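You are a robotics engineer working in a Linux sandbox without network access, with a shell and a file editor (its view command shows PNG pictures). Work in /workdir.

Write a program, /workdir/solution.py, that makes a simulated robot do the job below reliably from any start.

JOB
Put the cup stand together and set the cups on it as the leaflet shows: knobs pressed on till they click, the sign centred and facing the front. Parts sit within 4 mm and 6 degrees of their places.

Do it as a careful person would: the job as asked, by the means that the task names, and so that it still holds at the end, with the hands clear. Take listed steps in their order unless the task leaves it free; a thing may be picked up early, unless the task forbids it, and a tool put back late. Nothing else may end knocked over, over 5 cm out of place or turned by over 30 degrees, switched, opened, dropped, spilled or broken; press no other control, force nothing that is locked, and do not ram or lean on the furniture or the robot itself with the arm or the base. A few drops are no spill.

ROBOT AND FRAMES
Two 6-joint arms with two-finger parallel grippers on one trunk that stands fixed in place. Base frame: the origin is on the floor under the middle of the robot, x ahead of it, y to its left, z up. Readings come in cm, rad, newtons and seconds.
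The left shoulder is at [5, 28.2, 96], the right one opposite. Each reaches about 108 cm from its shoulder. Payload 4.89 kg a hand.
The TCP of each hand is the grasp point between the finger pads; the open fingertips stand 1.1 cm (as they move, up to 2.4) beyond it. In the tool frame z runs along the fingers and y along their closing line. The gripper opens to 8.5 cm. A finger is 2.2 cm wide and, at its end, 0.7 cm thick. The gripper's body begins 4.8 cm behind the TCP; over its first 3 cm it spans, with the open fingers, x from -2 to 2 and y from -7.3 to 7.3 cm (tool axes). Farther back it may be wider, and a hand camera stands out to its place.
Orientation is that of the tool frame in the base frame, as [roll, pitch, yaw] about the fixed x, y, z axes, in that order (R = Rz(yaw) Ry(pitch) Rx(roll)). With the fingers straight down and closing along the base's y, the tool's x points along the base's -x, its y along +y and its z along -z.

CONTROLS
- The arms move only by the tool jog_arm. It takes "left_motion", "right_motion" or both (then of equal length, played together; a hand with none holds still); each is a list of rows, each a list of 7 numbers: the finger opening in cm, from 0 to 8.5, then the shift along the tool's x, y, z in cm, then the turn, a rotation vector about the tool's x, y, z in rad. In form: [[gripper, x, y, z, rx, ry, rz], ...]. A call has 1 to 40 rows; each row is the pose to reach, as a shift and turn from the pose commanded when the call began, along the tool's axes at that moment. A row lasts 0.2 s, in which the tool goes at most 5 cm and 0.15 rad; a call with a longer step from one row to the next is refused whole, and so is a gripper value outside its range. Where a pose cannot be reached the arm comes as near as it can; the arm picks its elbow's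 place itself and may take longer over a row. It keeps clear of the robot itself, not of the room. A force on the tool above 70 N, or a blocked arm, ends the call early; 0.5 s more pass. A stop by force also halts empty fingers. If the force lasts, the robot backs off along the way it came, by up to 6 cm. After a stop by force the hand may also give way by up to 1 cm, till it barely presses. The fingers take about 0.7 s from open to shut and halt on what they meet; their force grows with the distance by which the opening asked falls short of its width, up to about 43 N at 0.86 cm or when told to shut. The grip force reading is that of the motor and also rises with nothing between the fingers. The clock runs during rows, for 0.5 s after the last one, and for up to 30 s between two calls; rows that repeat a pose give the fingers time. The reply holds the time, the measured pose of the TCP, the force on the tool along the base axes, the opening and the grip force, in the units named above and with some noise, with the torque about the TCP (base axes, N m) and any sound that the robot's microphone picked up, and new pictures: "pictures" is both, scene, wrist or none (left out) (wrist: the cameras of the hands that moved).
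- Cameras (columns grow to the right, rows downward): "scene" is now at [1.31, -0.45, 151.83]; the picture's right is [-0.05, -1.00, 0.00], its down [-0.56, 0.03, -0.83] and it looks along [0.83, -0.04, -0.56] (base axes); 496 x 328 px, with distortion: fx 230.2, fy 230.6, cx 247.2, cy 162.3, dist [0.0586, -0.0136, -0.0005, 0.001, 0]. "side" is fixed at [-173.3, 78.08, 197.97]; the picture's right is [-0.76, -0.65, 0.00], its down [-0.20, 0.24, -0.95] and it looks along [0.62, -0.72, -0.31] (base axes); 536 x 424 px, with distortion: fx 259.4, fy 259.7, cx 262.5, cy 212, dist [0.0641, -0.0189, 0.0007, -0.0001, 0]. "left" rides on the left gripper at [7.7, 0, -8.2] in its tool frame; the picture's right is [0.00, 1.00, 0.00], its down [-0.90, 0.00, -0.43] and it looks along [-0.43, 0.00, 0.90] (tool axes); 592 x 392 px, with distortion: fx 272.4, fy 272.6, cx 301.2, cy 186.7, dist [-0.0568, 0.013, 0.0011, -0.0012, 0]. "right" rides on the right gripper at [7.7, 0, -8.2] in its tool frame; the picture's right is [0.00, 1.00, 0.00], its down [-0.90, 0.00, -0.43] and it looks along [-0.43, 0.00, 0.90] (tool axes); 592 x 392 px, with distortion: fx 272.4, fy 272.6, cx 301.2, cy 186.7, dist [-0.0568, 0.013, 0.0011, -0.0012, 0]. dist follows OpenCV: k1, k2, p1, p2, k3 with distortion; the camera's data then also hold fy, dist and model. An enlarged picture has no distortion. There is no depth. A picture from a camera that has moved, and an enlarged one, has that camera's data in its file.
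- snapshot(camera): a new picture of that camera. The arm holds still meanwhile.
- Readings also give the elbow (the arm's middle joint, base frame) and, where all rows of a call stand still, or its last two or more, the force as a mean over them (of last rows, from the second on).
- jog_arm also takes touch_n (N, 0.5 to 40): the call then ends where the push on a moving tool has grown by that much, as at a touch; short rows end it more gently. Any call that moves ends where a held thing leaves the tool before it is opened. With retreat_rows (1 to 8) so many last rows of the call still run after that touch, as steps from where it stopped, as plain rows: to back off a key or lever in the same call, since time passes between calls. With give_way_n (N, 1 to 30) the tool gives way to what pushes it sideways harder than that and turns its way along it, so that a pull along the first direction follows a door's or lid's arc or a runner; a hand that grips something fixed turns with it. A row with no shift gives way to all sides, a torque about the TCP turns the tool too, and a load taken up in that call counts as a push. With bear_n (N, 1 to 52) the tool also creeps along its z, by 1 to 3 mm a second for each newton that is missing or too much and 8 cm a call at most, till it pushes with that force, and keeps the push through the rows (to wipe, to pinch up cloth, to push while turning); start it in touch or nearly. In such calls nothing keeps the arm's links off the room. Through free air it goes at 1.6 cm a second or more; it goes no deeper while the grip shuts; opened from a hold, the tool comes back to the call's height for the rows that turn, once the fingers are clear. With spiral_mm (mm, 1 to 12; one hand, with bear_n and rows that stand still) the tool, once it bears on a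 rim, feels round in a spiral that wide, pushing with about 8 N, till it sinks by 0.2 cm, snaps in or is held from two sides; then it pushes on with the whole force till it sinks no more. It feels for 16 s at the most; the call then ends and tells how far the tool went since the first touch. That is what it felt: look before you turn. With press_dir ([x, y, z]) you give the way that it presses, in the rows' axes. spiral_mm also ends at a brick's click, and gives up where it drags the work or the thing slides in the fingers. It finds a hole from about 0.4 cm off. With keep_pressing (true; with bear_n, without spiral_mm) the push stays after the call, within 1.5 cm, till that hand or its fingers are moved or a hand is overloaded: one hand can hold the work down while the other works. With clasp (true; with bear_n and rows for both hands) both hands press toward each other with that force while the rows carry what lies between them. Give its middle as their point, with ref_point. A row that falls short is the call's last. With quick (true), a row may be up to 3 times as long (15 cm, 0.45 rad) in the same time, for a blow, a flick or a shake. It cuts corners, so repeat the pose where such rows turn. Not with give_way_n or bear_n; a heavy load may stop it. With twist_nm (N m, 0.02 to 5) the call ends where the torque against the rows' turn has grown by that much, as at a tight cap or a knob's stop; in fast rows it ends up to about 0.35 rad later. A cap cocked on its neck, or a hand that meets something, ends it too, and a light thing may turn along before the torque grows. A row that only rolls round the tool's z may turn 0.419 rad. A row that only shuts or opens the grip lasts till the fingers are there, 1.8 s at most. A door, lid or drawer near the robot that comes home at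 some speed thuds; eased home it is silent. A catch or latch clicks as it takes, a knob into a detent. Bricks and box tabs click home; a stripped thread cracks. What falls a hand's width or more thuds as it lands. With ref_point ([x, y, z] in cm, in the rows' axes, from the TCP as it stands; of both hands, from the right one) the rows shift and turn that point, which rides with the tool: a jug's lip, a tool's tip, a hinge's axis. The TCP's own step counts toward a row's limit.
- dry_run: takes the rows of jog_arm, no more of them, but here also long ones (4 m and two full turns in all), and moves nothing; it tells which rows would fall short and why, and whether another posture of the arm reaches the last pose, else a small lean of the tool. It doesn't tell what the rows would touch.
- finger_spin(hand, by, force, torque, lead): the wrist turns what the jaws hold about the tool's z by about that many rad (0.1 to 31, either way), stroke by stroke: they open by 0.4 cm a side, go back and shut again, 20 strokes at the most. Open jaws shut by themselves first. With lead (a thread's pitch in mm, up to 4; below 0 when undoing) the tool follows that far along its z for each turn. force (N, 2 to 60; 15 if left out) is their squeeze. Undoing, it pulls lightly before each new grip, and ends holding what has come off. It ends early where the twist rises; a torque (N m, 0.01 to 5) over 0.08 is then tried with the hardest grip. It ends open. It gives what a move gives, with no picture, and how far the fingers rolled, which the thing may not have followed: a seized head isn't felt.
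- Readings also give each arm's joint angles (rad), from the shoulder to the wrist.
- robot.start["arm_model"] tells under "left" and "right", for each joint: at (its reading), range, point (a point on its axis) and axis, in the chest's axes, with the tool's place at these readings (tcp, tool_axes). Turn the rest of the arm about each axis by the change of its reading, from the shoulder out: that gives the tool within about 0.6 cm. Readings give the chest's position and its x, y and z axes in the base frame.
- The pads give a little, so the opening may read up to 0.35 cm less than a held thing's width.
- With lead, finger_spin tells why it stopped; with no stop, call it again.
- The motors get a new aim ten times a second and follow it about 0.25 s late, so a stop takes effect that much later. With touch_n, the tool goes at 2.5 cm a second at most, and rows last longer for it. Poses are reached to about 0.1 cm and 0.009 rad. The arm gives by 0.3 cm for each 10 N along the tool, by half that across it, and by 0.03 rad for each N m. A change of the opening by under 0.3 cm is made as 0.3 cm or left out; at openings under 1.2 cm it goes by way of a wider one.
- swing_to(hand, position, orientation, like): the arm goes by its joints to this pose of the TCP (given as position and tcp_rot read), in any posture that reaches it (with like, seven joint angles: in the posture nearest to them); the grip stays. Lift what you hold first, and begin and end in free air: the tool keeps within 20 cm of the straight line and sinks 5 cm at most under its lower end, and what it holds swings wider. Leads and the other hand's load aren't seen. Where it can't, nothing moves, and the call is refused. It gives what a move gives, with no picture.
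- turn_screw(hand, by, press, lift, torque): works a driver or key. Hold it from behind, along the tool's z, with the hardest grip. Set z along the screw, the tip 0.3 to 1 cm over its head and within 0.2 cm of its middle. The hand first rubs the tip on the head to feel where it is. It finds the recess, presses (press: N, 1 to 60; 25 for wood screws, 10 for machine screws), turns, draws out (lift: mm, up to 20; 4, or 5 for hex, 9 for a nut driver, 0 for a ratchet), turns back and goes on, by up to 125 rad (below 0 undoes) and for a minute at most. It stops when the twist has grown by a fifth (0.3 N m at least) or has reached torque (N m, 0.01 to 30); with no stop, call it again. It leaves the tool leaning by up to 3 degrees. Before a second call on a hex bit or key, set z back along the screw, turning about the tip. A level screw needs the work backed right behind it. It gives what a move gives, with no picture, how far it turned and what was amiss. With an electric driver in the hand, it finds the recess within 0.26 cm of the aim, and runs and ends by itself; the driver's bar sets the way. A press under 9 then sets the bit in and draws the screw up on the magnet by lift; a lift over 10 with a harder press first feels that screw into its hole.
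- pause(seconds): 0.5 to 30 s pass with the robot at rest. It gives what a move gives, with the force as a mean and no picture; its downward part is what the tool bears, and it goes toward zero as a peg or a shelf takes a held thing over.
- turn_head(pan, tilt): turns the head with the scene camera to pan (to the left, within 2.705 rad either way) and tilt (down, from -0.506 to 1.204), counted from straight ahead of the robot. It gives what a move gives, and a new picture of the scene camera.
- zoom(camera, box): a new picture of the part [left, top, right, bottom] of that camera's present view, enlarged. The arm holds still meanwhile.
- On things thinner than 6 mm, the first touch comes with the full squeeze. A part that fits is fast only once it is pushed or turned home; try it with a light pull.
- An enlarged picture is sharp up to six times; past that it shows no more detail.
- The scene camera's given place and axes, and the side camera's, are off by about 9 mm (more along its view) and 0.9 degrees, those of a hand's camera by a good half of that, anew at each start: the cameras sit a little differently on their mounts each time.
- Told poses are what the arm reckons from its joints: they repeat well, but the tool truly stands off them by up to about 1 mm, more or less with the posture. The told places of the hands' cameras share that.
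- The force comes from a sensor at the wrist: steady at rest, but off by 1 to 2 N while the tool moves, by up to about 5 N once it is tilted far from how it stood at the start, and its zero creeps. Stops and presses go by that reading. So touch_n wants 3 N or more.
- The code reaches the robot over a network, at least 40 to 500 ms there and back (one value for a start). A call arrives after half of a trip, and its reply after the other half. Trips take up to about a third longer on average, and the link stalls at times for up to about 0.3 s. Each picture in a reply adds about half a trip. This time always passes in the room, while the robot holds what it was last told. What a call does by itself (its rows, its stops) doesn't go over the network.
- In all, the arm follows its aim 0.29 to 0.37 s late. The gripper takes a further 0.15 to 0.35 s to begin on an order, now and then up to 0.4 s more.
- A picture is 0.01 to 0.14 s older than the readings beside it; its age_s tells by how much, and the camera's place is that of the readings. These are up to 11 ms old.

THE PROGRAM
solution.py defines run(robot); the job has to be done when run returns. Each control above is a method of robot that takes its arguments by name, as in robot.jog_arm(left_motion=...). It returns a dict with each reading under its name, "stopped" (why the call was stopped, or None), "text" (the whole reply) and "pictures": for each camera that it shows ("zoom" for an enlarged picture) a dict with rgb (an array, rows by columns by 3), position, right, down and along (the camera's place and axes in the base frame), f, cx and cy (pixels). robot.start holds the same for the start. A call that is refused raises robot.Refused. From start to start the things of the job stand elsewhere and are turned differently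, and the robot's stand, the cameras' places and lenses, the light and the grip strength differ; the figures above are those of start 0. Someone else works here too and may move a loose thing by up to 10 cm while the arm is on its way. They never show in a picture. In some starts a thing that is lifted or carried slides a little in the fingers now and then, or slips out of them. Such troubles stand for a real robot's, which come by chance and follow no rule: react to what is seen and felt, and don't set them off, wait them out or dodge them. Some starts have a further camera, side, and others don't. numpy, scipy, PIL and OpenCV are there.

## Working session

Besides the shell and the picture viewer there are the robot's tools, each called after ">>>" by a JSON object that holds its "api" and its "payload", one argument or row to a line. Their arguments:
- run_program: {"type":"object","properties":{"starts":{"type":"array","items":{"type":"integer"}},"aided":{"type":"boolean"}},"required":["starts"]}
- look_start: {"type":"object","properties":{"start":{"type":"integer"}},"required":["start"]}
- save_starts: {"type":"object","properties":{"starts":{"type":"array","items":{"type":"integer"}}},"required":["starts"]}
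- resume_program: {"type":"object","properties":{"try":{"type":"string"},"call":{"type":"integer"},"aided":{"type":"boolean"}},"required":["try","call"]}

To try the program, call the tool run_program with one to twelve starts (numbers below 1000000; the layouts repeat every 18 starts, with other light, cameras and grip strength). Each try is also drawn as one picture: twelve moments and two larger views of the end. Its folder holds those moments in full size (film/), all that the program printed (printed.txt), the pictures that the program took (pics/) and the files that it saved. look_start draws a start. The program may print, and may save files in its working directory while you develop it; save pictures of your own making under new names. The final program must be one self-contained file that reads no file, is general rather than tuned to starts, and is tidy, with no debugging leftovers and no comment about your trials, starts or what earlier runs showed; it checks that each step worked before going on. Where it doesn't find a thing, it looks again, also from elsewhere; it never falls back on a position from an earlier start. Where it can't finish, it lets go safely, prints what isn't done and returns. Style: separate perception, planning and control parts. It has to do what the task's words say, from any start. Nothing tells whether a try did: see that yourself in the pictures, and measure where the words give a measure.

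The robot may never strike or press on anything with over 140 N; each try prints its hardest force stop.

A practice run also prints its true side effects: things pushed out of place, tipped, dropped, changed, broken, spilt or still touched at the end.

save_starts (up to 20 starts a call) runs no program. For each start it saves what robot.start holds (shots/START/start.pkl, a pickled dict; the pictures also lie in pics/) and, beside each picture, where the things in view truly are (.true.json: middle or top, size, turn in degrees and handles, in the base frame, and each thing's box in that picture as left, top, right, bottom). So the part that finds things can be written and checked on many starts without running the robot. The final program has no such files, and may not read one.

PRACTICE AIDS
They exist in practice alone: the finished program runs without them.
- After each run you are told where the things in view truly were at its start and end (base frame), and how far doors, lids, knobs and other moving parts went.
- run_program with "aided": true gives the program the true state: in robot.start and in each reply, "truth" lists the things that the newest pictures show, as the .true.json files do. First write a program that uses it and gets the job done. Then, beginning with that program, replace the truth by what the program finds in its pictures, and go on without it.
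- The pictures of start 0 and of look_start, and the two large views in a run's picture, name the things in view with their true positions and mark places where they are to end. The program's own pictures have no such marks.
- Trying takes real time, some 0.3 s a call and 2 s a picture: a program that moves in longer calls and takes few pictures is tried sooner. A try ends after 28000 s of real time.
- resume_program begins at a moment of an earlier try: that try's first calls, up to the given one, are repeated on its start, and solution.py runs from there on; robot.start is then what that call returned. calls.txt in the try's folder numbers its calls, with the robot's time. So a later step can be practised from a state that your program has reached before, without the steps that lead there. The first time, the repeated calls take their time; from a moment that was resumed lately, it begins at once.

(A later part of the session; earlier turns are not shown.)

```bash
cd /workdir/dev && cat src/d3_scene.py src/e_arm.py
```

```text
# ---- What is known of the room ----


class Scene:
    """The table, the base, the other things on it and the parts that are in their seats."""

    def __init__(self, height):
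        self.height = height
        self.table = self.bare = self.centre = self.base = self.leaflet = None
        self.things = []
        self.steps = leaflet_steps()
        self.seats = [seat for step in self.steps for seat in step]

    def stand(self):
        return [self.base] + [seat.part for seat in self.seats if seat.part]

    def empty_seats(self):
        return [seat for seat in self.seats if not seat.part]

    def place_of(self, seat):
        """The seat's pose in the room.  The sign's follows the slots, as the posts have some play."""
        place = self.base.pose @ seat.pose
        slots = [apply(inverse(place) @ thing.pose, (0, 0, 18.5)) for thing in self.stand() if thing.shape is POST]
        if seat.shape is SIGN and len(slots) == 2:
            (x0, y0, _), (x1, y1, _) = slots
            return place @ upright(0, (y0 + y1) / 2, 0, math.atan((y1 - y0) / (x1 - x0)))
        return place

    def others(self, *left_out):
        return [thing for thing in self.things if thing not in left_out]

    def packed_with(self, rack):
        """A rack or holder and the parts that stand in it."""
        return [rack] + [thing for thing in self.others(rack) if rack.solid().contains(thing.pose[None, :3, 3])[0]]

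    def forget(self, thing):
        self.things = self.others(thing)
        for seat in self.seats:
            seat.part = None if seat.part is thing else seat.part

    def with_only(self, *things):
        scene = copy.copy(self)
        scene.things = list(things)
        return scene

    def foreseen(self, site, seat):
        """The scene as it will be when the base is at the site and it is this seat's turn."""
        earlier = self.seats[:self.seats.index(seat)]
        used_up = {other.shape for other in earlier} - {seat.shape}
        return self.with_only(Thing(BASE, site), *[Thing(other.shape, site @ other.pose) for other in earlier],
                              *[thing for thing in self.others(*self.stand()) if thing.shape not in used_up])

    def loose(self, seat):
        """The parts that could go into the seat."""
        return [thing for thing in self.others(*self.stand()) if (thing.shape, thing.colour) == (seat.shape, seat.colour)]

    def blockers(self, seat):
        """The loose parts that lie where the seat's part is to go."""
        room = seat.shape.solid.moved(self.place_of(seat))
        return [thing for thing in self.others(*self.stand()) if thing.solid().gap(room) < 0.3]

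    def inset(self, points):
        """How far inside the table's outline the points lie."""
        start, way = self.table, unit(np.roll(self.table, -1, 0) - self.table)
        return ((points[..., None, :2] - start) * way[:, ::-1] * (-1, 1)).sum(-1).min(-1)

    def furniture(self):
        """The table, the leaflet, and the chest that stands back from the table's right front corner."""
        front, right = self.table.min(0)
        solid = Solid.of(((front, 140), (right, 140), (self.height - 5, self.height)),
                         ((front + 26, 140), (right - 100, right - 3.5), (0, self.height + 22)),
                         ((front + 23, 140), (right - 100, right - 17), (0, self.height + 22)))
        return solid + self.leaflet.solid() if self.leaflet else solid

    def obstacles(self, *left_out):
        return Solid.union([self.furniture()] + [thing.solid() for thing in self.others(*left_out)])

    def open_area(self, *left_out):
        """The cells of the table, round the base, on which no known thing stands."""
        area = (self.inset(GRID) > 0.5) & (np.linalg.norm(GRID - self.centre, axis=2) < 62) & (GRID[..., 0] < 120)
        if self.leaflet:
            area &= ~covered(Solid.of(((-23, 23), (-3, 50), (0, 1))).moved(self.leaflet.pose))
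        return area & ~covered(Solid.union(thing.solid() for thing in self.others(*left_out)))


def find_base(survey, scene):
    """The base, roughly: the cameras are not calibrated yet, and it may be taken for turned about."""
    tries = []
    for score, place in survey.candidates([Thing(BASE, np.eye(4))], scene.inset(GRID) > 5, 2):
        for quarter in (0, 1):
            base = Thing(BASE, place @ upright(0, 0, 0, quarter * math.pi / 2))
            support = np.mean([fit([base], [picture], (2, 2, 1, 0, 0, 0.1), 2.0).support for picture in survey.pictures])
            tries.append((score * support, base))
    return max(tries, key=lambda entry: entry[0])[1]


def calibrate(base, albums):
    """Finds both the base and each camera's place on its hand, from a list of pictures by each.  False if it cannot."""
    def adjust(pictures, height_spread):
        hand = pictures[0].hand
        for slack in (1.6, 0.5):
            match = fit([base], pictures, (2, 2, height_spread, 0, 0, 0.2), slack, mount_spread=(0.6,) * 3 + (0.012,) * 3)
            hand.mount, base.pose = hand.mount @ match.mount, match.motion @ base.pose
        return match.support

    first, second = albums
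    guess, tries = base.pose, []
    for lift, half_turns in itertools.product((0, 1, -1), (0, 1)):
        first[0].hand.mount, base.pose = np.eye(4), guess @ upright(0, 0, lift, half_turns * math.pi)
        tries.append((adjust(first, 2.0), first[0].hand.mount, base.pose))
        if half_turns and max(entry[0] for entry in tries) > 0.92:
            break
    _, first[0].hand.mount, base.pose = max(tries, key=lambda entry: entry[0])
    height = base.pose[2, 3]
    adjust(second, 2.0)
    base.pose = shift(z=(height - base.pose[2, 3]) / 2) @ base.pose
    return min([adjust(album, 0) for album in albums]) > 0.8


def find_leaflet(survey, scene):
    near = np.linalg.norm(GRID - scene.base.pose[:2, 3], axis=2) < 32
    score, place = survey.candidates([Thing(LEAFLET_FOOT, np.eye(4))], near, 1)[0]
    if score > 0.25:
        return Thing(LEAFLET, place @ upright(0, 0, 0, 0 if place[0, 1] > 0 else math.pi))


def find_parts(survey, scene):
    """Adds to the scene those parts of the kit that it still lacks and that the pictures show."""
    for shape, packed in PACKED.items():
        if not any(thing.shape is shape for thing in scene.things):
            group = [Thing(shape, np.eye(4))] + [Thing(*entry) for entry in packed]
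            for _, things in survey.find(group, scene.open_area()):
                scene.things += things
    survey.look_past([thing for thing in scene.things if thing.shape in (SIDE, POST, SIGN)])
    for seat in scene.seats:
        lacking = missing(scene, seat)
        if lacking and seat.shape in (SHELF, KNOB, CUP):
            group = [Thing(seat.shape, np.eye(4), seat.colour)]
            for _, things in survey.find(group, scene.open_area(), lacking):
                scene.things += things


def missing(scene, seat):
    """How many parts of the seat's kind are not accounted for."""
    return sum(other.name == seat.name and not other.part for other in scene.seats) - len(scene.loose(seat))


# ---- Keeping up with what moves ----

SETTLED = (0.15, 0.15, 0, 0, 0, 0.006)
IN_SEAT = (0.3, 0.3, 0.3, 0.03, 0.03, 0.05)
HELD = (0.05, 0.04, 0.05, 0.004, 0.005, 0.004)
SLIPPED = (0.6, 0.04, 0.6, 0.006, 0.15, 0.006)


def track(scene, things, pictures, spread, slack, pivot=None):
    """Corrects the poses of things that move as one.  False, with no change, if they are not about there."""
    match = fit(things, pictures, spread, slack, scene.others(*things), pivot)
    if match.good:
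        for thing in things:
            thing.pose = match.motion @ thing.pose
    return match.good


def track_load(scene, thing, pictures, pads):
    """The same for a thing in the fingers, whose pads touch it at that pose.  It may have slid down and swung."""
    others = scene.others(thing)
    tries = [(thing.pose, HELD, 0.08)]
    for down, swing in itertools.product((0, 0.5), (0, -0.09, 0.09, -0.2, 0.2)):
        start = pads @ twist((0, 0, down, 0, swing, 0)) @ inverse(pads) @ thing.pose
        tries.append((start, SLIPPED, -0.05 * down - 0.2 * abs(swing)))
    best, best_merit = None, 0.0
    for start, spread, bonus in tries:
        match = fit([Thing(thing.shape, start)], pictures, spread, 0.6, others, pads)
        if match.good and match.support + bonus > best_merit:
            best, best_merit = match.motion @ start, match.support + bonus
    if best is not None:
        thing.pose = best
    return best is not None


def is_gone(scene, thing, pictures):
    """Whether the pictures show the thing's place without it."""
    match = fit([thing], pictures, (0.15, 0.15, 0.1, 0.01, 0.01, 0.01), 0.4, scene.others(thing))
    return match.seen >= 10 and match.support < 0.42


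def refresh(scene, pictures):
    """Brings the scene up to date: follows what is about in its place and searches for the rest."""
    groups = [scene.stand()] + [scene.packed_with(thing) for thing in scene.things if thing.shape in PACKED]
    groups += [[thing] for thing in scene.others(*itertools.chain(*groups))]
    moved = [group for group in groups if not track(scene, group, pictures, ON_TABLE, 0.8)
             and is_gone(scene, group[0], pictures)]
    scene.things = scene.others(*itertools.chain(*moved))
    survey = Survey(pictures, scene.height)
    for group in moved:
        if len(group) > 1 or group[0] is scene.base:
            places = [Thing(thing.shape, inverse(group[0].pose) @ thing.pose, thing.colour) for thing in group]
            for _, found in survey.find(places, scene.open_area()):
                for thing, sighting in zip(group, found):
                    thing.pose = sighting.pose
            scene.things += group
    for thing in [thing for group in groups for thing in group[1:] if is_gone(scene, thing, pictures)]:
        scene.forget(thing)
    find_parts(survey, scene)


def like_pose(shape, place, present):
    """Of the poses in which the part looks the same at that place, the one nearest to the present one."""
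    spin = yaw_of(inverse(place) @ present)
    return place @ upright(0, 0, 0, spin if shape.symmetry > 2 else spin - wrap(spin, 2 * math.pi / shape.symmetry))


def misfit(thing, place):
    """How far the thing's middle is off from that place, and by what angle it is turned against it."""
    error = inverse(like_pose(thing.shape, place, thing.pose)) @ thing.pose
    middle = thing.shape.corners.mean(0)
    return norm(apply(error, middle) - middle), norm(turn_vector(error[:3, :3]))


def face_print(sign, picture):
    """Turns the sign's pose about if the face that the picture shows is not what that pose makes it."""
    side = np.sign(apply(inverse(sign.pose), picture.pose[:3, 3])[1])
    points = np.array([(x, 0.27 * side, z) for x in np.arange(-7, 7, 0.13) for z in np.arange(2, 3.6, 0.2)])
    share = face_shows(picture, sign, points, ["red", "dark wood"])
    if share is not None and (share > 0.08) == (side > 0):
        sign.pose = sign.pose @ upright(0, 0, 0, math.pi)
    return share is not None


# =============================================================================
# PLANNING
# =============================================================================

SLACK = 1.2
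CLOSE, ROOMY = 0.7, 3.0


class Arm:
    """What an arm can reach and where its links then are."""

    def __init__(self, side):
        self.shoulder = SHOULDERS[side]
        self.outward = 1 if side == "left" else -1

    def chain(self, position, along):
        """The wrist, the way of its link, the normal of the arm's plane and the forearm's end."""
        wrist = position - HAND_LENGTH * along
        x, y, _ = np.moveaxis(wrist - self.shoulder, -1, 0)
        heading = np.arctan2(y, x) + self.outward * np.arcsin(WRIST_OFFSET / np.maximum(np.hypot(x, y), WRIST_OFFSET))
        normal = np.stack([-np.sin(heading), np.cos(heading), 0 * heading], -1)
        link = unit(np.cross(along, normal))
        return wrist, link, normal, wrist - WRIST_LINK * link + self.outward * WRIST_OFFSET * normal

    def roll(self, poses):
        link = self.chain(poses[..., :3, 3], poses[..., :3, 2])[1]
        return np.arctan2(-(link * poses[..., :3, 1]).sum(-1), -(link * poses[..., :3, 0]).sum(-1))

    def stretch(self, position, along):
        return np.linalg.norm(self.chain(position, along)[3] - self.shoulder, axis=-1)

    def slack(self, poses):
        """How much farther the arm could stretch; far below zero where the wrist cannot roll so."""
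        slack = UPPER_ARM + FOREARM - self.stretch(poses[..., :3, 3], poses[..., :3, 2])
        return np.where(np.abs(self.roll(poses)) > ROLL_LIMIT, -99.0, slack)

    def drawn_in(self, place, slack=SLACK):
        """The pose, brought toward the shoulder as far as is needed to reach it."""
        place = place.copy()
        for _ in range(4):
            over = self.stretch(place[:3, 3], place[:3, 2]) + slack - UPPER_ARM - FOREARM
            place[:2, 3] += max(over, 0) * 1.05 * unit(self.shoulder[:2] - place[:2, 3])
        return place

    def links(self, place):
        """The wrist and the forearm as boxes."""
        wrist, link, normal, end = self.chain(place[:3, 3], place[:3, 2])
        way, span = unit(end - self.shoulder), min(norm(end - self.shoulder), UPPER_ARM + FOREARM)
        ahead = (UPPER_ARM ** 2 - FOREARM ** 2 + span ** 2) / (2 * span)
        elbow = self.shoulder + ahead * way + math.sqrt(max(UPPER_ARM ** 2 - ahead ** 2, 0)) * np.cross(way, normal)
        bend = wrist - WRIST_LINK * link

        def bar(a, b, across, radius):
            along = unit(b - a)
            frame = np.array([along, across, np.cross(along, across)]).T
            return Solid(pose((a + b) / 2, frame)[None], np.array([[norm(b - a) / 2 + radius + 1, radius, radius]]))

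        return bar(bend, wrist, place[:3, 2], 4.0) + bar(end, bend, link, 4.0) + bar(elbow, end, normal, 4.0)

    def glide(self, start, goal, step=1.0):
        """Poses in small steps from one to the other, with the wrist rolling the way that is open."""
        ends = np.array([start, goal])
        rolls = self.roll(ends)
        swing = norm(start[:3, 2] - goal[:3, 2]) + abs(rolls[1] - rolls[0]) + apart(start, goal) / 50
        count = max(1, math.ceil(max(norm(goal[:3, 3] - start[:3, 3]), swing / 0.034) / step))
        share = np.arange(1, count + 1)[:, None] / count
        position = start[:3, 3] + share * (goal[:3, 3] - start[:3, 3])
        along = unit(start[:3, 2] + share * (goal[:3, 2] - start[:3, 2]))
        link = self.chain(position, along)[1]
        roll = rolls[0] + share * (rolls[1] - rolls[0])
        x = -np.cos(roll) * link + np.sin(roll) * np.cross(along, link)
        poses = np.tile(np.eye(4), (count, 1, 1))
        poses[:, :3] = np.stack([x, np.cross(along, x), along, position], -1)
        return poses

    def clearance(self, place, body, obstacles):
        return (body.moved(place) + self.links(place)).gap(obstacles)

    def ascent(self, place, level):
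        """Stops on the way up to a level: straight up as far as the arm reaches, and from there drawn in."""
        column = np.array([shift(z=z) @ place for z in np.linspace(0, level - place[2, 3], 12)])
        reached = np.cumprod(self.slack(column) > SLACK).sum()
        return [*column[reached - 1:reached][:len(column) - reached], self.drawn_in(column[-1])]

    def route(self, start, goal, body, obstacles):
        """A free way for the hand and its load, as poses that lie closer where it is tight; or None."""
        least = min(CLOSE, *(self.clearance(end, body, obstacles) - 0.15 for end in (start, goal)))
        level = max(start[2, 3], goal[2, 3])
        for offset in ((0, 0), (0, 7), (0, -7), (-6, 0)):
            beside = shift(*offset) @ goal
            options = [[start, beside, goal]]
            for back, rise in itertools.product((0, 8, 18), (0, 3, 6, 10, 14, 19, 25)):
                up, down = self.ascent(start, level + rise), self.ascent(beside, level + rise)[::-1]
                detour = [shift(-back) @ up[-1], shift(-back) @ down[0]]
                options.append([start, *up, *detour, *down, beside, goal])
            best, best_cost = None, math.inf
            for stops in sorted(options, key=path_length):
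                if path_length(stops) >= best_cost:
                    break
                rows, cost = self.walk(stops, body, obstacles, least, best_cost)
                if cost < best_cost:
                    best, best_cost = rows, cost
            if best is not None:
                return best

    def walk(self, stops, body, obstacles, least, budget):
        """Paces out a path through the stops; its cost grows with its length and its tightness."""
        rows, cost = [], path_length(stops)
        gap = self.clearance(stops[0], body, obstacles)
        for start, goal in zip(stops, stops[1:]):
            if np.allclose(start, goal):
                continue
            poses, k = self.glide(start, goal), -1
            if self.slack(poses).min() < min(SLACK, *self.slack(np.array([stops[0], stops[-1]]))) - 0.4:
                return None, math.inf
            while k < len(poses) - 1:
                stride = int(np.clip(gap, 1, 4))
                k = min(k + stride, len(poses) - 1)
                gap = self.clearance(poses[k], body, obstacles)
                cost += 2 * stride * max(0.0, ROOMY - gap) ** 2
                if gap < least or cost >= budget:
                    return None, math.inf
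                rows.append(poses[k])
        return rows, cost


def path_length(stops):
    return sum(norm(b[:3, 3] - a[:3, 3]) for a, b in zip(stops, stops[1:]))
```

```bash
cd /workdir/dev && cat src/f1_grips.py src/f2_views.py src/g_control.py
```

```text
# ---- Grips ----

TILTS = np.arange(-5, 6) * 0.15
LIFT_OUT = {SIDE: 2.5, POST: 3.5, SIGN: 2.8}
HOVER = 1.3


@dataclass
class Grip:
    """The tool's pose in a part's frame, the width between the pads there, and how awkward it is."""
    pose: np.ndarray
    width: float
    opening: float
    cost: float


def pinches(shape):
    """Where an upright part is taken: the point, the tool's yaw, the width, how far the pads go past, a cost."""
    across, along = (math.pi / 2, -math.pi / 2), (0, math.pi)
    if shape is SIDE:
        points = [((0, 4, 8.5), 0), ((0, 4, 9.1), 0.2), ((0, -1.5, 5.2), 1.5)]
        return [(point, yaw, 1.6, 1.8, cost + 3 * (yaw < 0)) for point, cost in points for yaw in across]
    if shape is SHELF:
        return [((x, 0, 0), yaw, 5.6, 0.9, 0.3 * abs(x + 2 * math.cos(yaw)) + 0.05 * x * x)
                for x in (0, -2, 2, -4.5, 4.5, -8, 8, -11, 11) for yaw in along]
    if shape is POST:
        return [((0, 0, z), yaw, 1.6, 1.8, 0.3 * (z - 16) + (yaw in along)) for z in (16.5, 17.5) for yaw in across + along]
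    if shape is SIGN:
        return [((x, 0, 3.6), yaw, 0.5, 1.8, 0.25 * abs(x)) for x in range(-6, 7, 2) for yaw in along]
    if shape is KNOB:
        return [((0, 0, 0), 0, 1.8, 0.9, 0)]
    return [((0, 0, 2.9), 0, 5.0, 1.3, 0)]


@functools.cache
def grips(shape):
    found = []
    for (point, yaw, width, past, cost), tilt in itertools.product(pinches(shape), TILTS):
        point = np.array(point, float)
        point[2] = max(point[2], 0.25 + past * math.cos(tilt) + 1.1 * abs(math.sin(tilt)))
        place = hand_pose(point, yaw, tilt) @ shift(z=past - fingertip(width))
        if gripper(width + 0.8).moved(place).gap(shape.solid) > 0.25:
            found.append(Grip(place, width, width + 1.7, cost + 4 * abs(tilt - 0.02) + 6 * tilt ** 2))
    return sorted(found, key=lambda grip: grip.cost)


def rim_grips():
    """Grips for sliding the base: one finger in a groove, the other outside."""
    return [Grip(hand_pose((x, y, 1.5 + fingertip(2.7)), yaw), 2.7, 3.5, 0.1 * abs(y))
            for x in (-12.16, 12.16) for y in (-8, -4, 0) for yaw in (math.pi / 2, -math.pi / 2)]


def spins(shape):
    """The turns about the upright axis that leave the part looking the same."""
    return np.array([upright(0, 0, 0, 2 * math.pi * k / shape.symmetry) for k in range(shape.symmetry)])


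def strain(arm, poses, rise):
    """How hard it is for the arm to take these poses and to rise from them; infinite where it cannot."""
    slack = np.minimum(arm.slack(poses), arm.slack(shift(z=rise) @ poses))
    return np.where(slack < SLACK, np.inf, 0.6 * np.maximum(5 - slack, 0) + 0.4 * np.abs(arm.roll(poses)))


def tightness(arm, place, body, obstacles, rise):
    """How tight it is for the hand at this pose and on its way up; infinite where it would touch."""
    if arm.clearance(place, body, obstacles) < 0.12:
        return math.inf
    gap = min(arm.clearance(shift(z=z) @ place, body, obstacles) for z in (1.0, rise))
    return math.inf if gap < 0.3 else 5 * max(1.1 - gap, 0)


def best_spin(arm, place, shape, grip, obstacles, rise, budget=math.inf):
    """The easiest of the part's like poses at this place for the grip, and its cost."""
    poses = place @ spins(shape)
    strains = strain(arm, poses @ grip.pose, rise)
    body = gripper(grip.opening) + fingers(grip.width)
    best = None, math.inf
    for k in np.argsort(strains):
        if strains[k] >= min(budget, best[1]):
            break
        cost = strains[k] + tightness(arm, poses[k] @ grip.pose, body, obstacles, rise)
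        best = (poses[k], cost) if cost < best[1] else best
    return best


# ---- Transfers ----


@dataclass(eq=False)
class Transfer:
    """A way to take a part and to set it down, with the part's poses at both ends."""
    hand: object
    thing: Thing
    grip: Grip
    start: np.ndarray
    goal: np.ndarray
    cost: float


def lift_out(thing):
    return LIFT_OUT.get(thing.shape, 3.0)


def taking_cost(scene, hands, thing, place):
    """How hard it would be to take the thing from that place."""
    obstacles, best = scene.obstacles(thing), math.inf
    for grip, hand in itertools.product(grips(thing.shape), hands):
        cost = best_spin(hand.arm, place, thing.shape, grip, obstacles, lift_out(thing), best - grip.cost)[1]
        best = min(best, grip.cost + cost)
    return best


def plan_transfer(scene, hands, things, goal, depth):
    """The easiest way to bring one of the things to the goal, where it goes in so deep; or None."""
    best = None
    for thing in things:
        obstacles = scene.obstacles(thing)
        for grip, hand in itertools.product(grips(thing.shape), hands):
            budget = (best.cost if best else math.inf) - grip.cost
            end, setting = best_spin(hand.arm, goal, thing.shape, grip, obstacles, depth + HOVER, budget)
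            if setting < budget:
                start, taking = best_spin(hand.arm, thing.pose, thing.shape, grip, obstacles, lift_out(thing),
                                          budget - setting)
                if taking + setting < budget:
                    best = Transfer(hand, thing, grip, start, end, grip.cost + taking + setting)
    return best


def plan_seat(scene, hands, seat, things):
    """The transfer that fills the seat and leaves the best parts for the other seats of its kind; or None."""
    if seat.shape.symmetry > 2 or len(things) == 1:
        return plan_transfer(scene, hands, things, scene.place_of(seat), seat.depth)
    seats = [other for other in scene.empty_seats() if other.shape is seat.shape]
    scenes = [scene] + [scene.foreseen(scene.base.pose, other) for other in seats[1:]]
    options = [[plan_transfer(then, hands, [thing], scene.place_of(other), other.depth) for thing in things]
               for other, then in zip(seats, scenes)]
    orders = [order for order in itertools.permutations(range(len(things))) if options[0][order[0]]]
    if orders:
        order = min(orders, key=lambda order: sum(row[k].cost if row[k] else 30 for row, k in zip(options, order)))
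        return options[0][order[0]]


def free_spots(scene, thing, near, keep_out):
    """Upright poses for the thing on the table with room for the fingers, the handiest near a point first."""
    area = scene.open_area(thing) & scene.bare & ~covered(keep_out)
    crowd = ~scene.bare | covered(keep_out + Solid.union(other.solid() for other in scene.others(thing)))
    room = cv2.distanceTransform((~crowd | (scene.inset(GRID) < 1)).astype(np.uint8), cv2.DIST_L2, 3) * CELL
    radius = np.linalg.norm(thing.shape.corners[:, :2], axis=1).max()
    cost = (0.3 * np.linalg.norm(GRID - near, axis=2) + 5 * np.maximum(radius + 2.8 - room, 0)
            + np.maximum(GRID[..., 0] - 82, 0) + 2 * np.maximum(radius + 5 - scene.inset(GRID), 0))
    cost[~area | (room < radius + 1.5) | (scene.inset(GRID) < radius + 2.0)] = np.inf
    while np.isfinite(cost.min()):
        spot = GRID[np.unravel_index(cost.argmin(), cost.shape)]
        yield upright(*spot, scene.height, yaw_of(thing.pose))
        cost[np.linalg.norm(GRID - spot, axis=2) < 3] = np.inf


def plan_parking(scene, hands, thing, keep_out, later):
    """A transfer that sets the thing down outside of the solid, where it is handy in the later scene; or None."""
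    best, best_cost = None, math.inf
    for rank, spot in enumerate(itertools.islice(free_spots(scene, thing, thing.pose[:2, 3], keep_out), 40)):
        cost = 0.3 * rank + taking_cost(later, hands, thing, spot) if 0.3 * rank < best_cost else math.inf
        transfer = cost < best_cost and plan_transfer(scene, hands, [thing], spot, 0)
        if transfer and cost + transfer.cost < best_cost:
            best, best_cost = transfer, cost + transfer.cost
    return best


def plan_stopover(scene, hands, things, goal, depth):
    """A transfer of one of the things to a spot on the table from which it can be brought to the goal; or None."""
    for thing in things:
        near = (thing.pose[:2, 3] + goal[:2, 3]) / 2 - (12, 0)
        for spot in itertools.islice(free_spots(scene, thing, near, Solid.of()), 30):
            transfer = plan_transfer(scene, hands, [thing], spot, 0)
            if transfer:
                there = Thing(thing.shape, transfer.goal, thing.colour)
                if plan_transfer(scene.with_only(*scene.others(thing), there), hands, [there], goal, depth):
                    return transfer


# ---- Where to build ----


def building_strain(scene, hands, places):
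    """For each place of the base, how hard the parts that cannot be held aslant are to put on."""
    total = np.zeros(len(places))
    for shape in (SIDE, SHELF, POST, SIGN):
        seats = [seat for seat in scene.seats if seat.shape is shape and not seat.part]
        costs = np.full((len(seats), len(seats), len(places)), 60.0)
        for row, thing in zip(costs, scene.loose(seats[0]) if seats else []):
            obstacles = scene.obstacles(*scene.loose(seats[0]))
            for grip, hand in itertools.product(grips(shape), hands):
                taking = best_spin(hand.arm, thing.pose, shape, grip, obstacles, lift_out(thing))[1]
                for k, seat in enumerate(seats if taking < math.inf else []):
                    poses = places[:, None] @ (seat.pose @ spins(shape) @ grip.pose)
                    row[k] = np.minimum(row[k], grip.cost + taking + strain(hand.arm, poses, seat.depth + HOVER).min(1))
        total += np.min([costs[range(len(seats)), order].sum(0) for order in itertools.permutations(range(len(seats)))], 0)
    return total


def swept(base, goal):
    """The room that the base passes through as it slides straight to the goal."""
    return Solid.union(BASE.solid.moved(place) for place in slide(base.pose, goal, 3.0))


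def slide(start, goal, step):
    """Upright poses from one to the other, both included."""
    spin = wrap(yaw_of(goal) - yaw_of(start))
    count = max(1, math.ceil((apart(start, goal) + 20 * abs(spin)) / step))
    return [upright(*start[:3, 3] + share * (goal[:3, 3] - start[:3, 3]), yaw_of(start) + share * spin)
            for share in np.linspace(0, 1, count + 1)]


def in_the_way(scene, goal):
    """The knobs that the base would push on its way or crowd at the goal."""
    path, end = swept(scene.base, goal), BASE.solid.moved(goal)
    return [thing for thing in scene.others(*scene.stand())
            if thing.shape is KNOB and (thing.solid().gap(path) < 0.8 or thing.solid().gap(end) < 1.2)]


def plan_site(scene, hands):
    """The place for the base at which the stand is easiest to build, counting the trouble of sliding it there."""
    here = scene.base.pose
    offsets = np.array(list(itertools.product(np.arange(-22, 1, 1.0), np.arange(-12, 13, 1.5), (-0.24, -0.12, 0, 0.12, 0.24))))
    places = np.array([upright(here[0, 3] + x, here[1, 3] + y, here[2, 3], yaw_of(here) + yaw) for x, y, yaw in offsets])
    ways = np.hypot(offsets[:, 0], offsets[:, 1]) + 15 * np.abs(offsets[:, 2])
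    costs = building_strain(scene, hands, places) + 0.15 * ways + 2 * (ways > 0)
    fixed = Solid.union(thing.solid() for thing in scene.others(*scene.stand()) if thing.shape is not KNOB)
    racks, shelves = (Solid.union(thing.solid() for thing in scene.things if thing.shape is shape) for shape in (RACK, SHELF))
    if scene.leaflet:
        fixed += LEAFLET_FOOT.solid.moved(scene.leaflet.pose)
    least = min(1.0, scene.base.solid().gap(fixed) - 0.1)
    best, best_cost = here, math.inf
    for k in np.argsort(costs):
        if costs[k] >= best_cost:
            break
        if scene.inset(apply(places[k], BASE.corners)).min() > 1.5 and swept(scene.base, places[k]).gap(fixed) >= least:
            body = BASE.solid.moved(places[k])
            cost = (costs[k] + 2 * len(in_the_way(scene, places[k])) + 4 * max(3.0 - body.gap(racks), 0)
                    + 8 * max(3.0 - body.gap(shelves), 0) + 3 * max(2.5 - body.gap(fixed), 0))
            if cost < best_cost:
                best, best_cost = places[k], cost
    return best


def plan_slide(scene, hands, goal):
    """The easiest way to slide the base to the goal; or None."""
    obstacles, best = scene.obstacles(scene.base), None
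    places = np.array(slide(scene.base.pose, goal, 3.0))
    for grip, hand in itertools.product(rim_grips(), hands):
        cost = grip.cost + strain(hand.arm, places @ grip.pose, 4.0).max()
        cost += max(tightness(hand.arm, place @ grip.pose, gripper(grip.opening), obstacles, 4.0) for place in places)
        if cost < (best.cost if best else math.inf):
            best = Transfer(hand, scene.base, grip, scene.base.pose, goal, cost)
    return best


# ---- Where to look from ----

SAFE_HEIGHT = 114.0
CHECK_VIEWS = ((0, 28, 0.2), (-1.2, 30, 0.2), (1.0, 30, 0.3))
BASE_VIEWS = ((0, 36, 0.15), (-1.3, 38, 0.1), (1.2, 40, 0.1), (-0.6, 42, 0.6))


def rest_pose(arm):
    return hand_pose((50, 42 * arm.outward, SAFE_HEIGHT), 0, 0.25)


def survey_poses(arm):
    return [hand_pose((58, 42 * arm.outward - 5, SAFE_HEIGHT), 0, 0.25),
            hand_pose((62, 14 * arm.outward - 5, SAFE_HEIGHT), 0, 0.2)]


def search_views(arm, centre):
    """Further views of the table on this arm's side: the point, yaw, distance and tilt of each."""
    spots = (((-12, 8), 0.9), ((8, 25), -0.9), ((-12, 35), 0), ((10, 5), -1.2))
    return [(centre + (x, y * arm.outward, 0), yaw, 40, 0.1) for (x, y), yaw in spots]


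def view_pose(arm, point, yaw, distance, tilt, floor):
    """A pose from which the camera looks at the point, leaning as far as reach needs and staying above the floor."""
    for lean in np.arange(0, 0.9, 0.1):
        away = unit(np.append(point[:2] - arm.shoulder[:2], 0))
        rotation = turn(np.cross(away, UP) * lean) @ hand_pose((0, 0, 0), yaw * arm.outward, tilt)[:3, :3]
        sight = rotation @ CAMERA[:3, :3] @ unit((0, -0.2, 1))
        place = pose(point - distance * sight - rotation @ CAMERA[:3, 3], rotation)
        place[:3, 3] += sight / sight[2] * max(floor - gripper(WIDE).moved(place).corners()[:, 2].min(), 0)
        if arm.slack(place) > 2:
            break
    return arm.drawn_in(place)


# =============================================================================
# CONTROL
# =============================================================================

TOUCH = 5.0
STILL = np.zeros(6)


class Setback(Exception):
    """A step did not work; it may be tried again after a new look."""


class Hand:
    """One arm with its gripper and its camera."""

    def __init__(self, robot, side):
        self.robot, self.side, self.arm = robot, side, Arm(side)
        self.lens = robot.start["pictures"][side]
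        self.grip = WIDE
        self.mount, self.table_tint = np.eye(4), None
        self.load = self.hold = self.transfer = None
        self.sounds = ""
        self.read(robot.start)

    def read(self, reply):
        rotation = Rotation.from_euler("xyz", reply[f"{self.side}_tcp_rot"]).as_matrix()
        self.pose = pose(reply[f"{self.side}_position"], rotation)
        self.opening = reply[f"{self.side}_opening"]
        self.stopped = reply.get("stopped")
        self.sounds += reply.get("heard") or ""
        if self.load:
            self.load.pose = self.pose @ self.hold

    def holds(self):
        """Whether the fingers stand as far apart as the part that they took is wide."""
        return abs(self.opening + 0.1 - self.transfer.grip.width) < 0.3

    def pads(self):
        """The pose at which the pads touch what they hold."""
        return self.pose @ shift(z=fingertip(self.opening) - 0.6)

    def body(self):
        """The gripper and what it holds, in the tool's frame."""
        if self.load:
            return gripper(self.opening) + self.load.shape.solid.moved(self.hold)
        return gripper(self.opening) + fingers(self.grip)

    def jog(self, rows, **options):
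        rows = [[float(self.grip), *map(float, row)] for row in rows]
        try:
            self.read(self.robot.jog_arm(**{f"{self.side}_motion": rows}, pictures="none", **options))
        except self.robot.Refused as refusal:
            raise Setback(f"a move was refused: {refusal}") from refusal
        return not self.stopped

    def follow(self, poses, **options):
        """Goes through the poses, one to a row.  False if something stopped it."""
        poses = list(poses)
        while poses:
            rows = []
            while poses and len(rows) < 40 and (not rows or norm(rows[-1][3:]) < 2.4):
                step = inverse(self.pose) @ poses.pop(0)
                rows.append(np.append(step[:3, 3], turn_vector(step[:3, :3])))
            if not self.jog(rows, **options):
                return False
        return True

    def move(self, goal, step=2.0, **options):
        """Goes straight to the pose, so far in each row."""
        return self.follow(self.arm.glide(self.pose, goal, step), **options)

    def rise(self, height, step=1.0):
        return self.move(shift(z=height) @ self.pose, step)

    def set_fingers(self, opening):
        self.grip = opening
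        self.jog([STILL])

    def press(self, force, seconds=0.4, **options):
        """Bears straight down with that force."""
        down = [float(value) for value in -self.pose[2, :3]]
        self.jog([STILL] * round(seconds / 0.2), bear_n=force, press_dir=down, **options)

    def picture(self, points=None):
        """A new picture from this hand's camera, enlarged around the points if there are any."""
        box = None if points is None else zoom_box(self.lens, self.pose @ CAMERA, points)
        if box:
            data = self.robot.zoom(camera=self.side, box=box)["pictures"]["zoom"]
        else:
            data = self.robot.snapshot(camera=self.side)["pictures"][self.side]
        return Picture(data, self, fingers(self.opening).grown(0.3).moved(self.pose))
```

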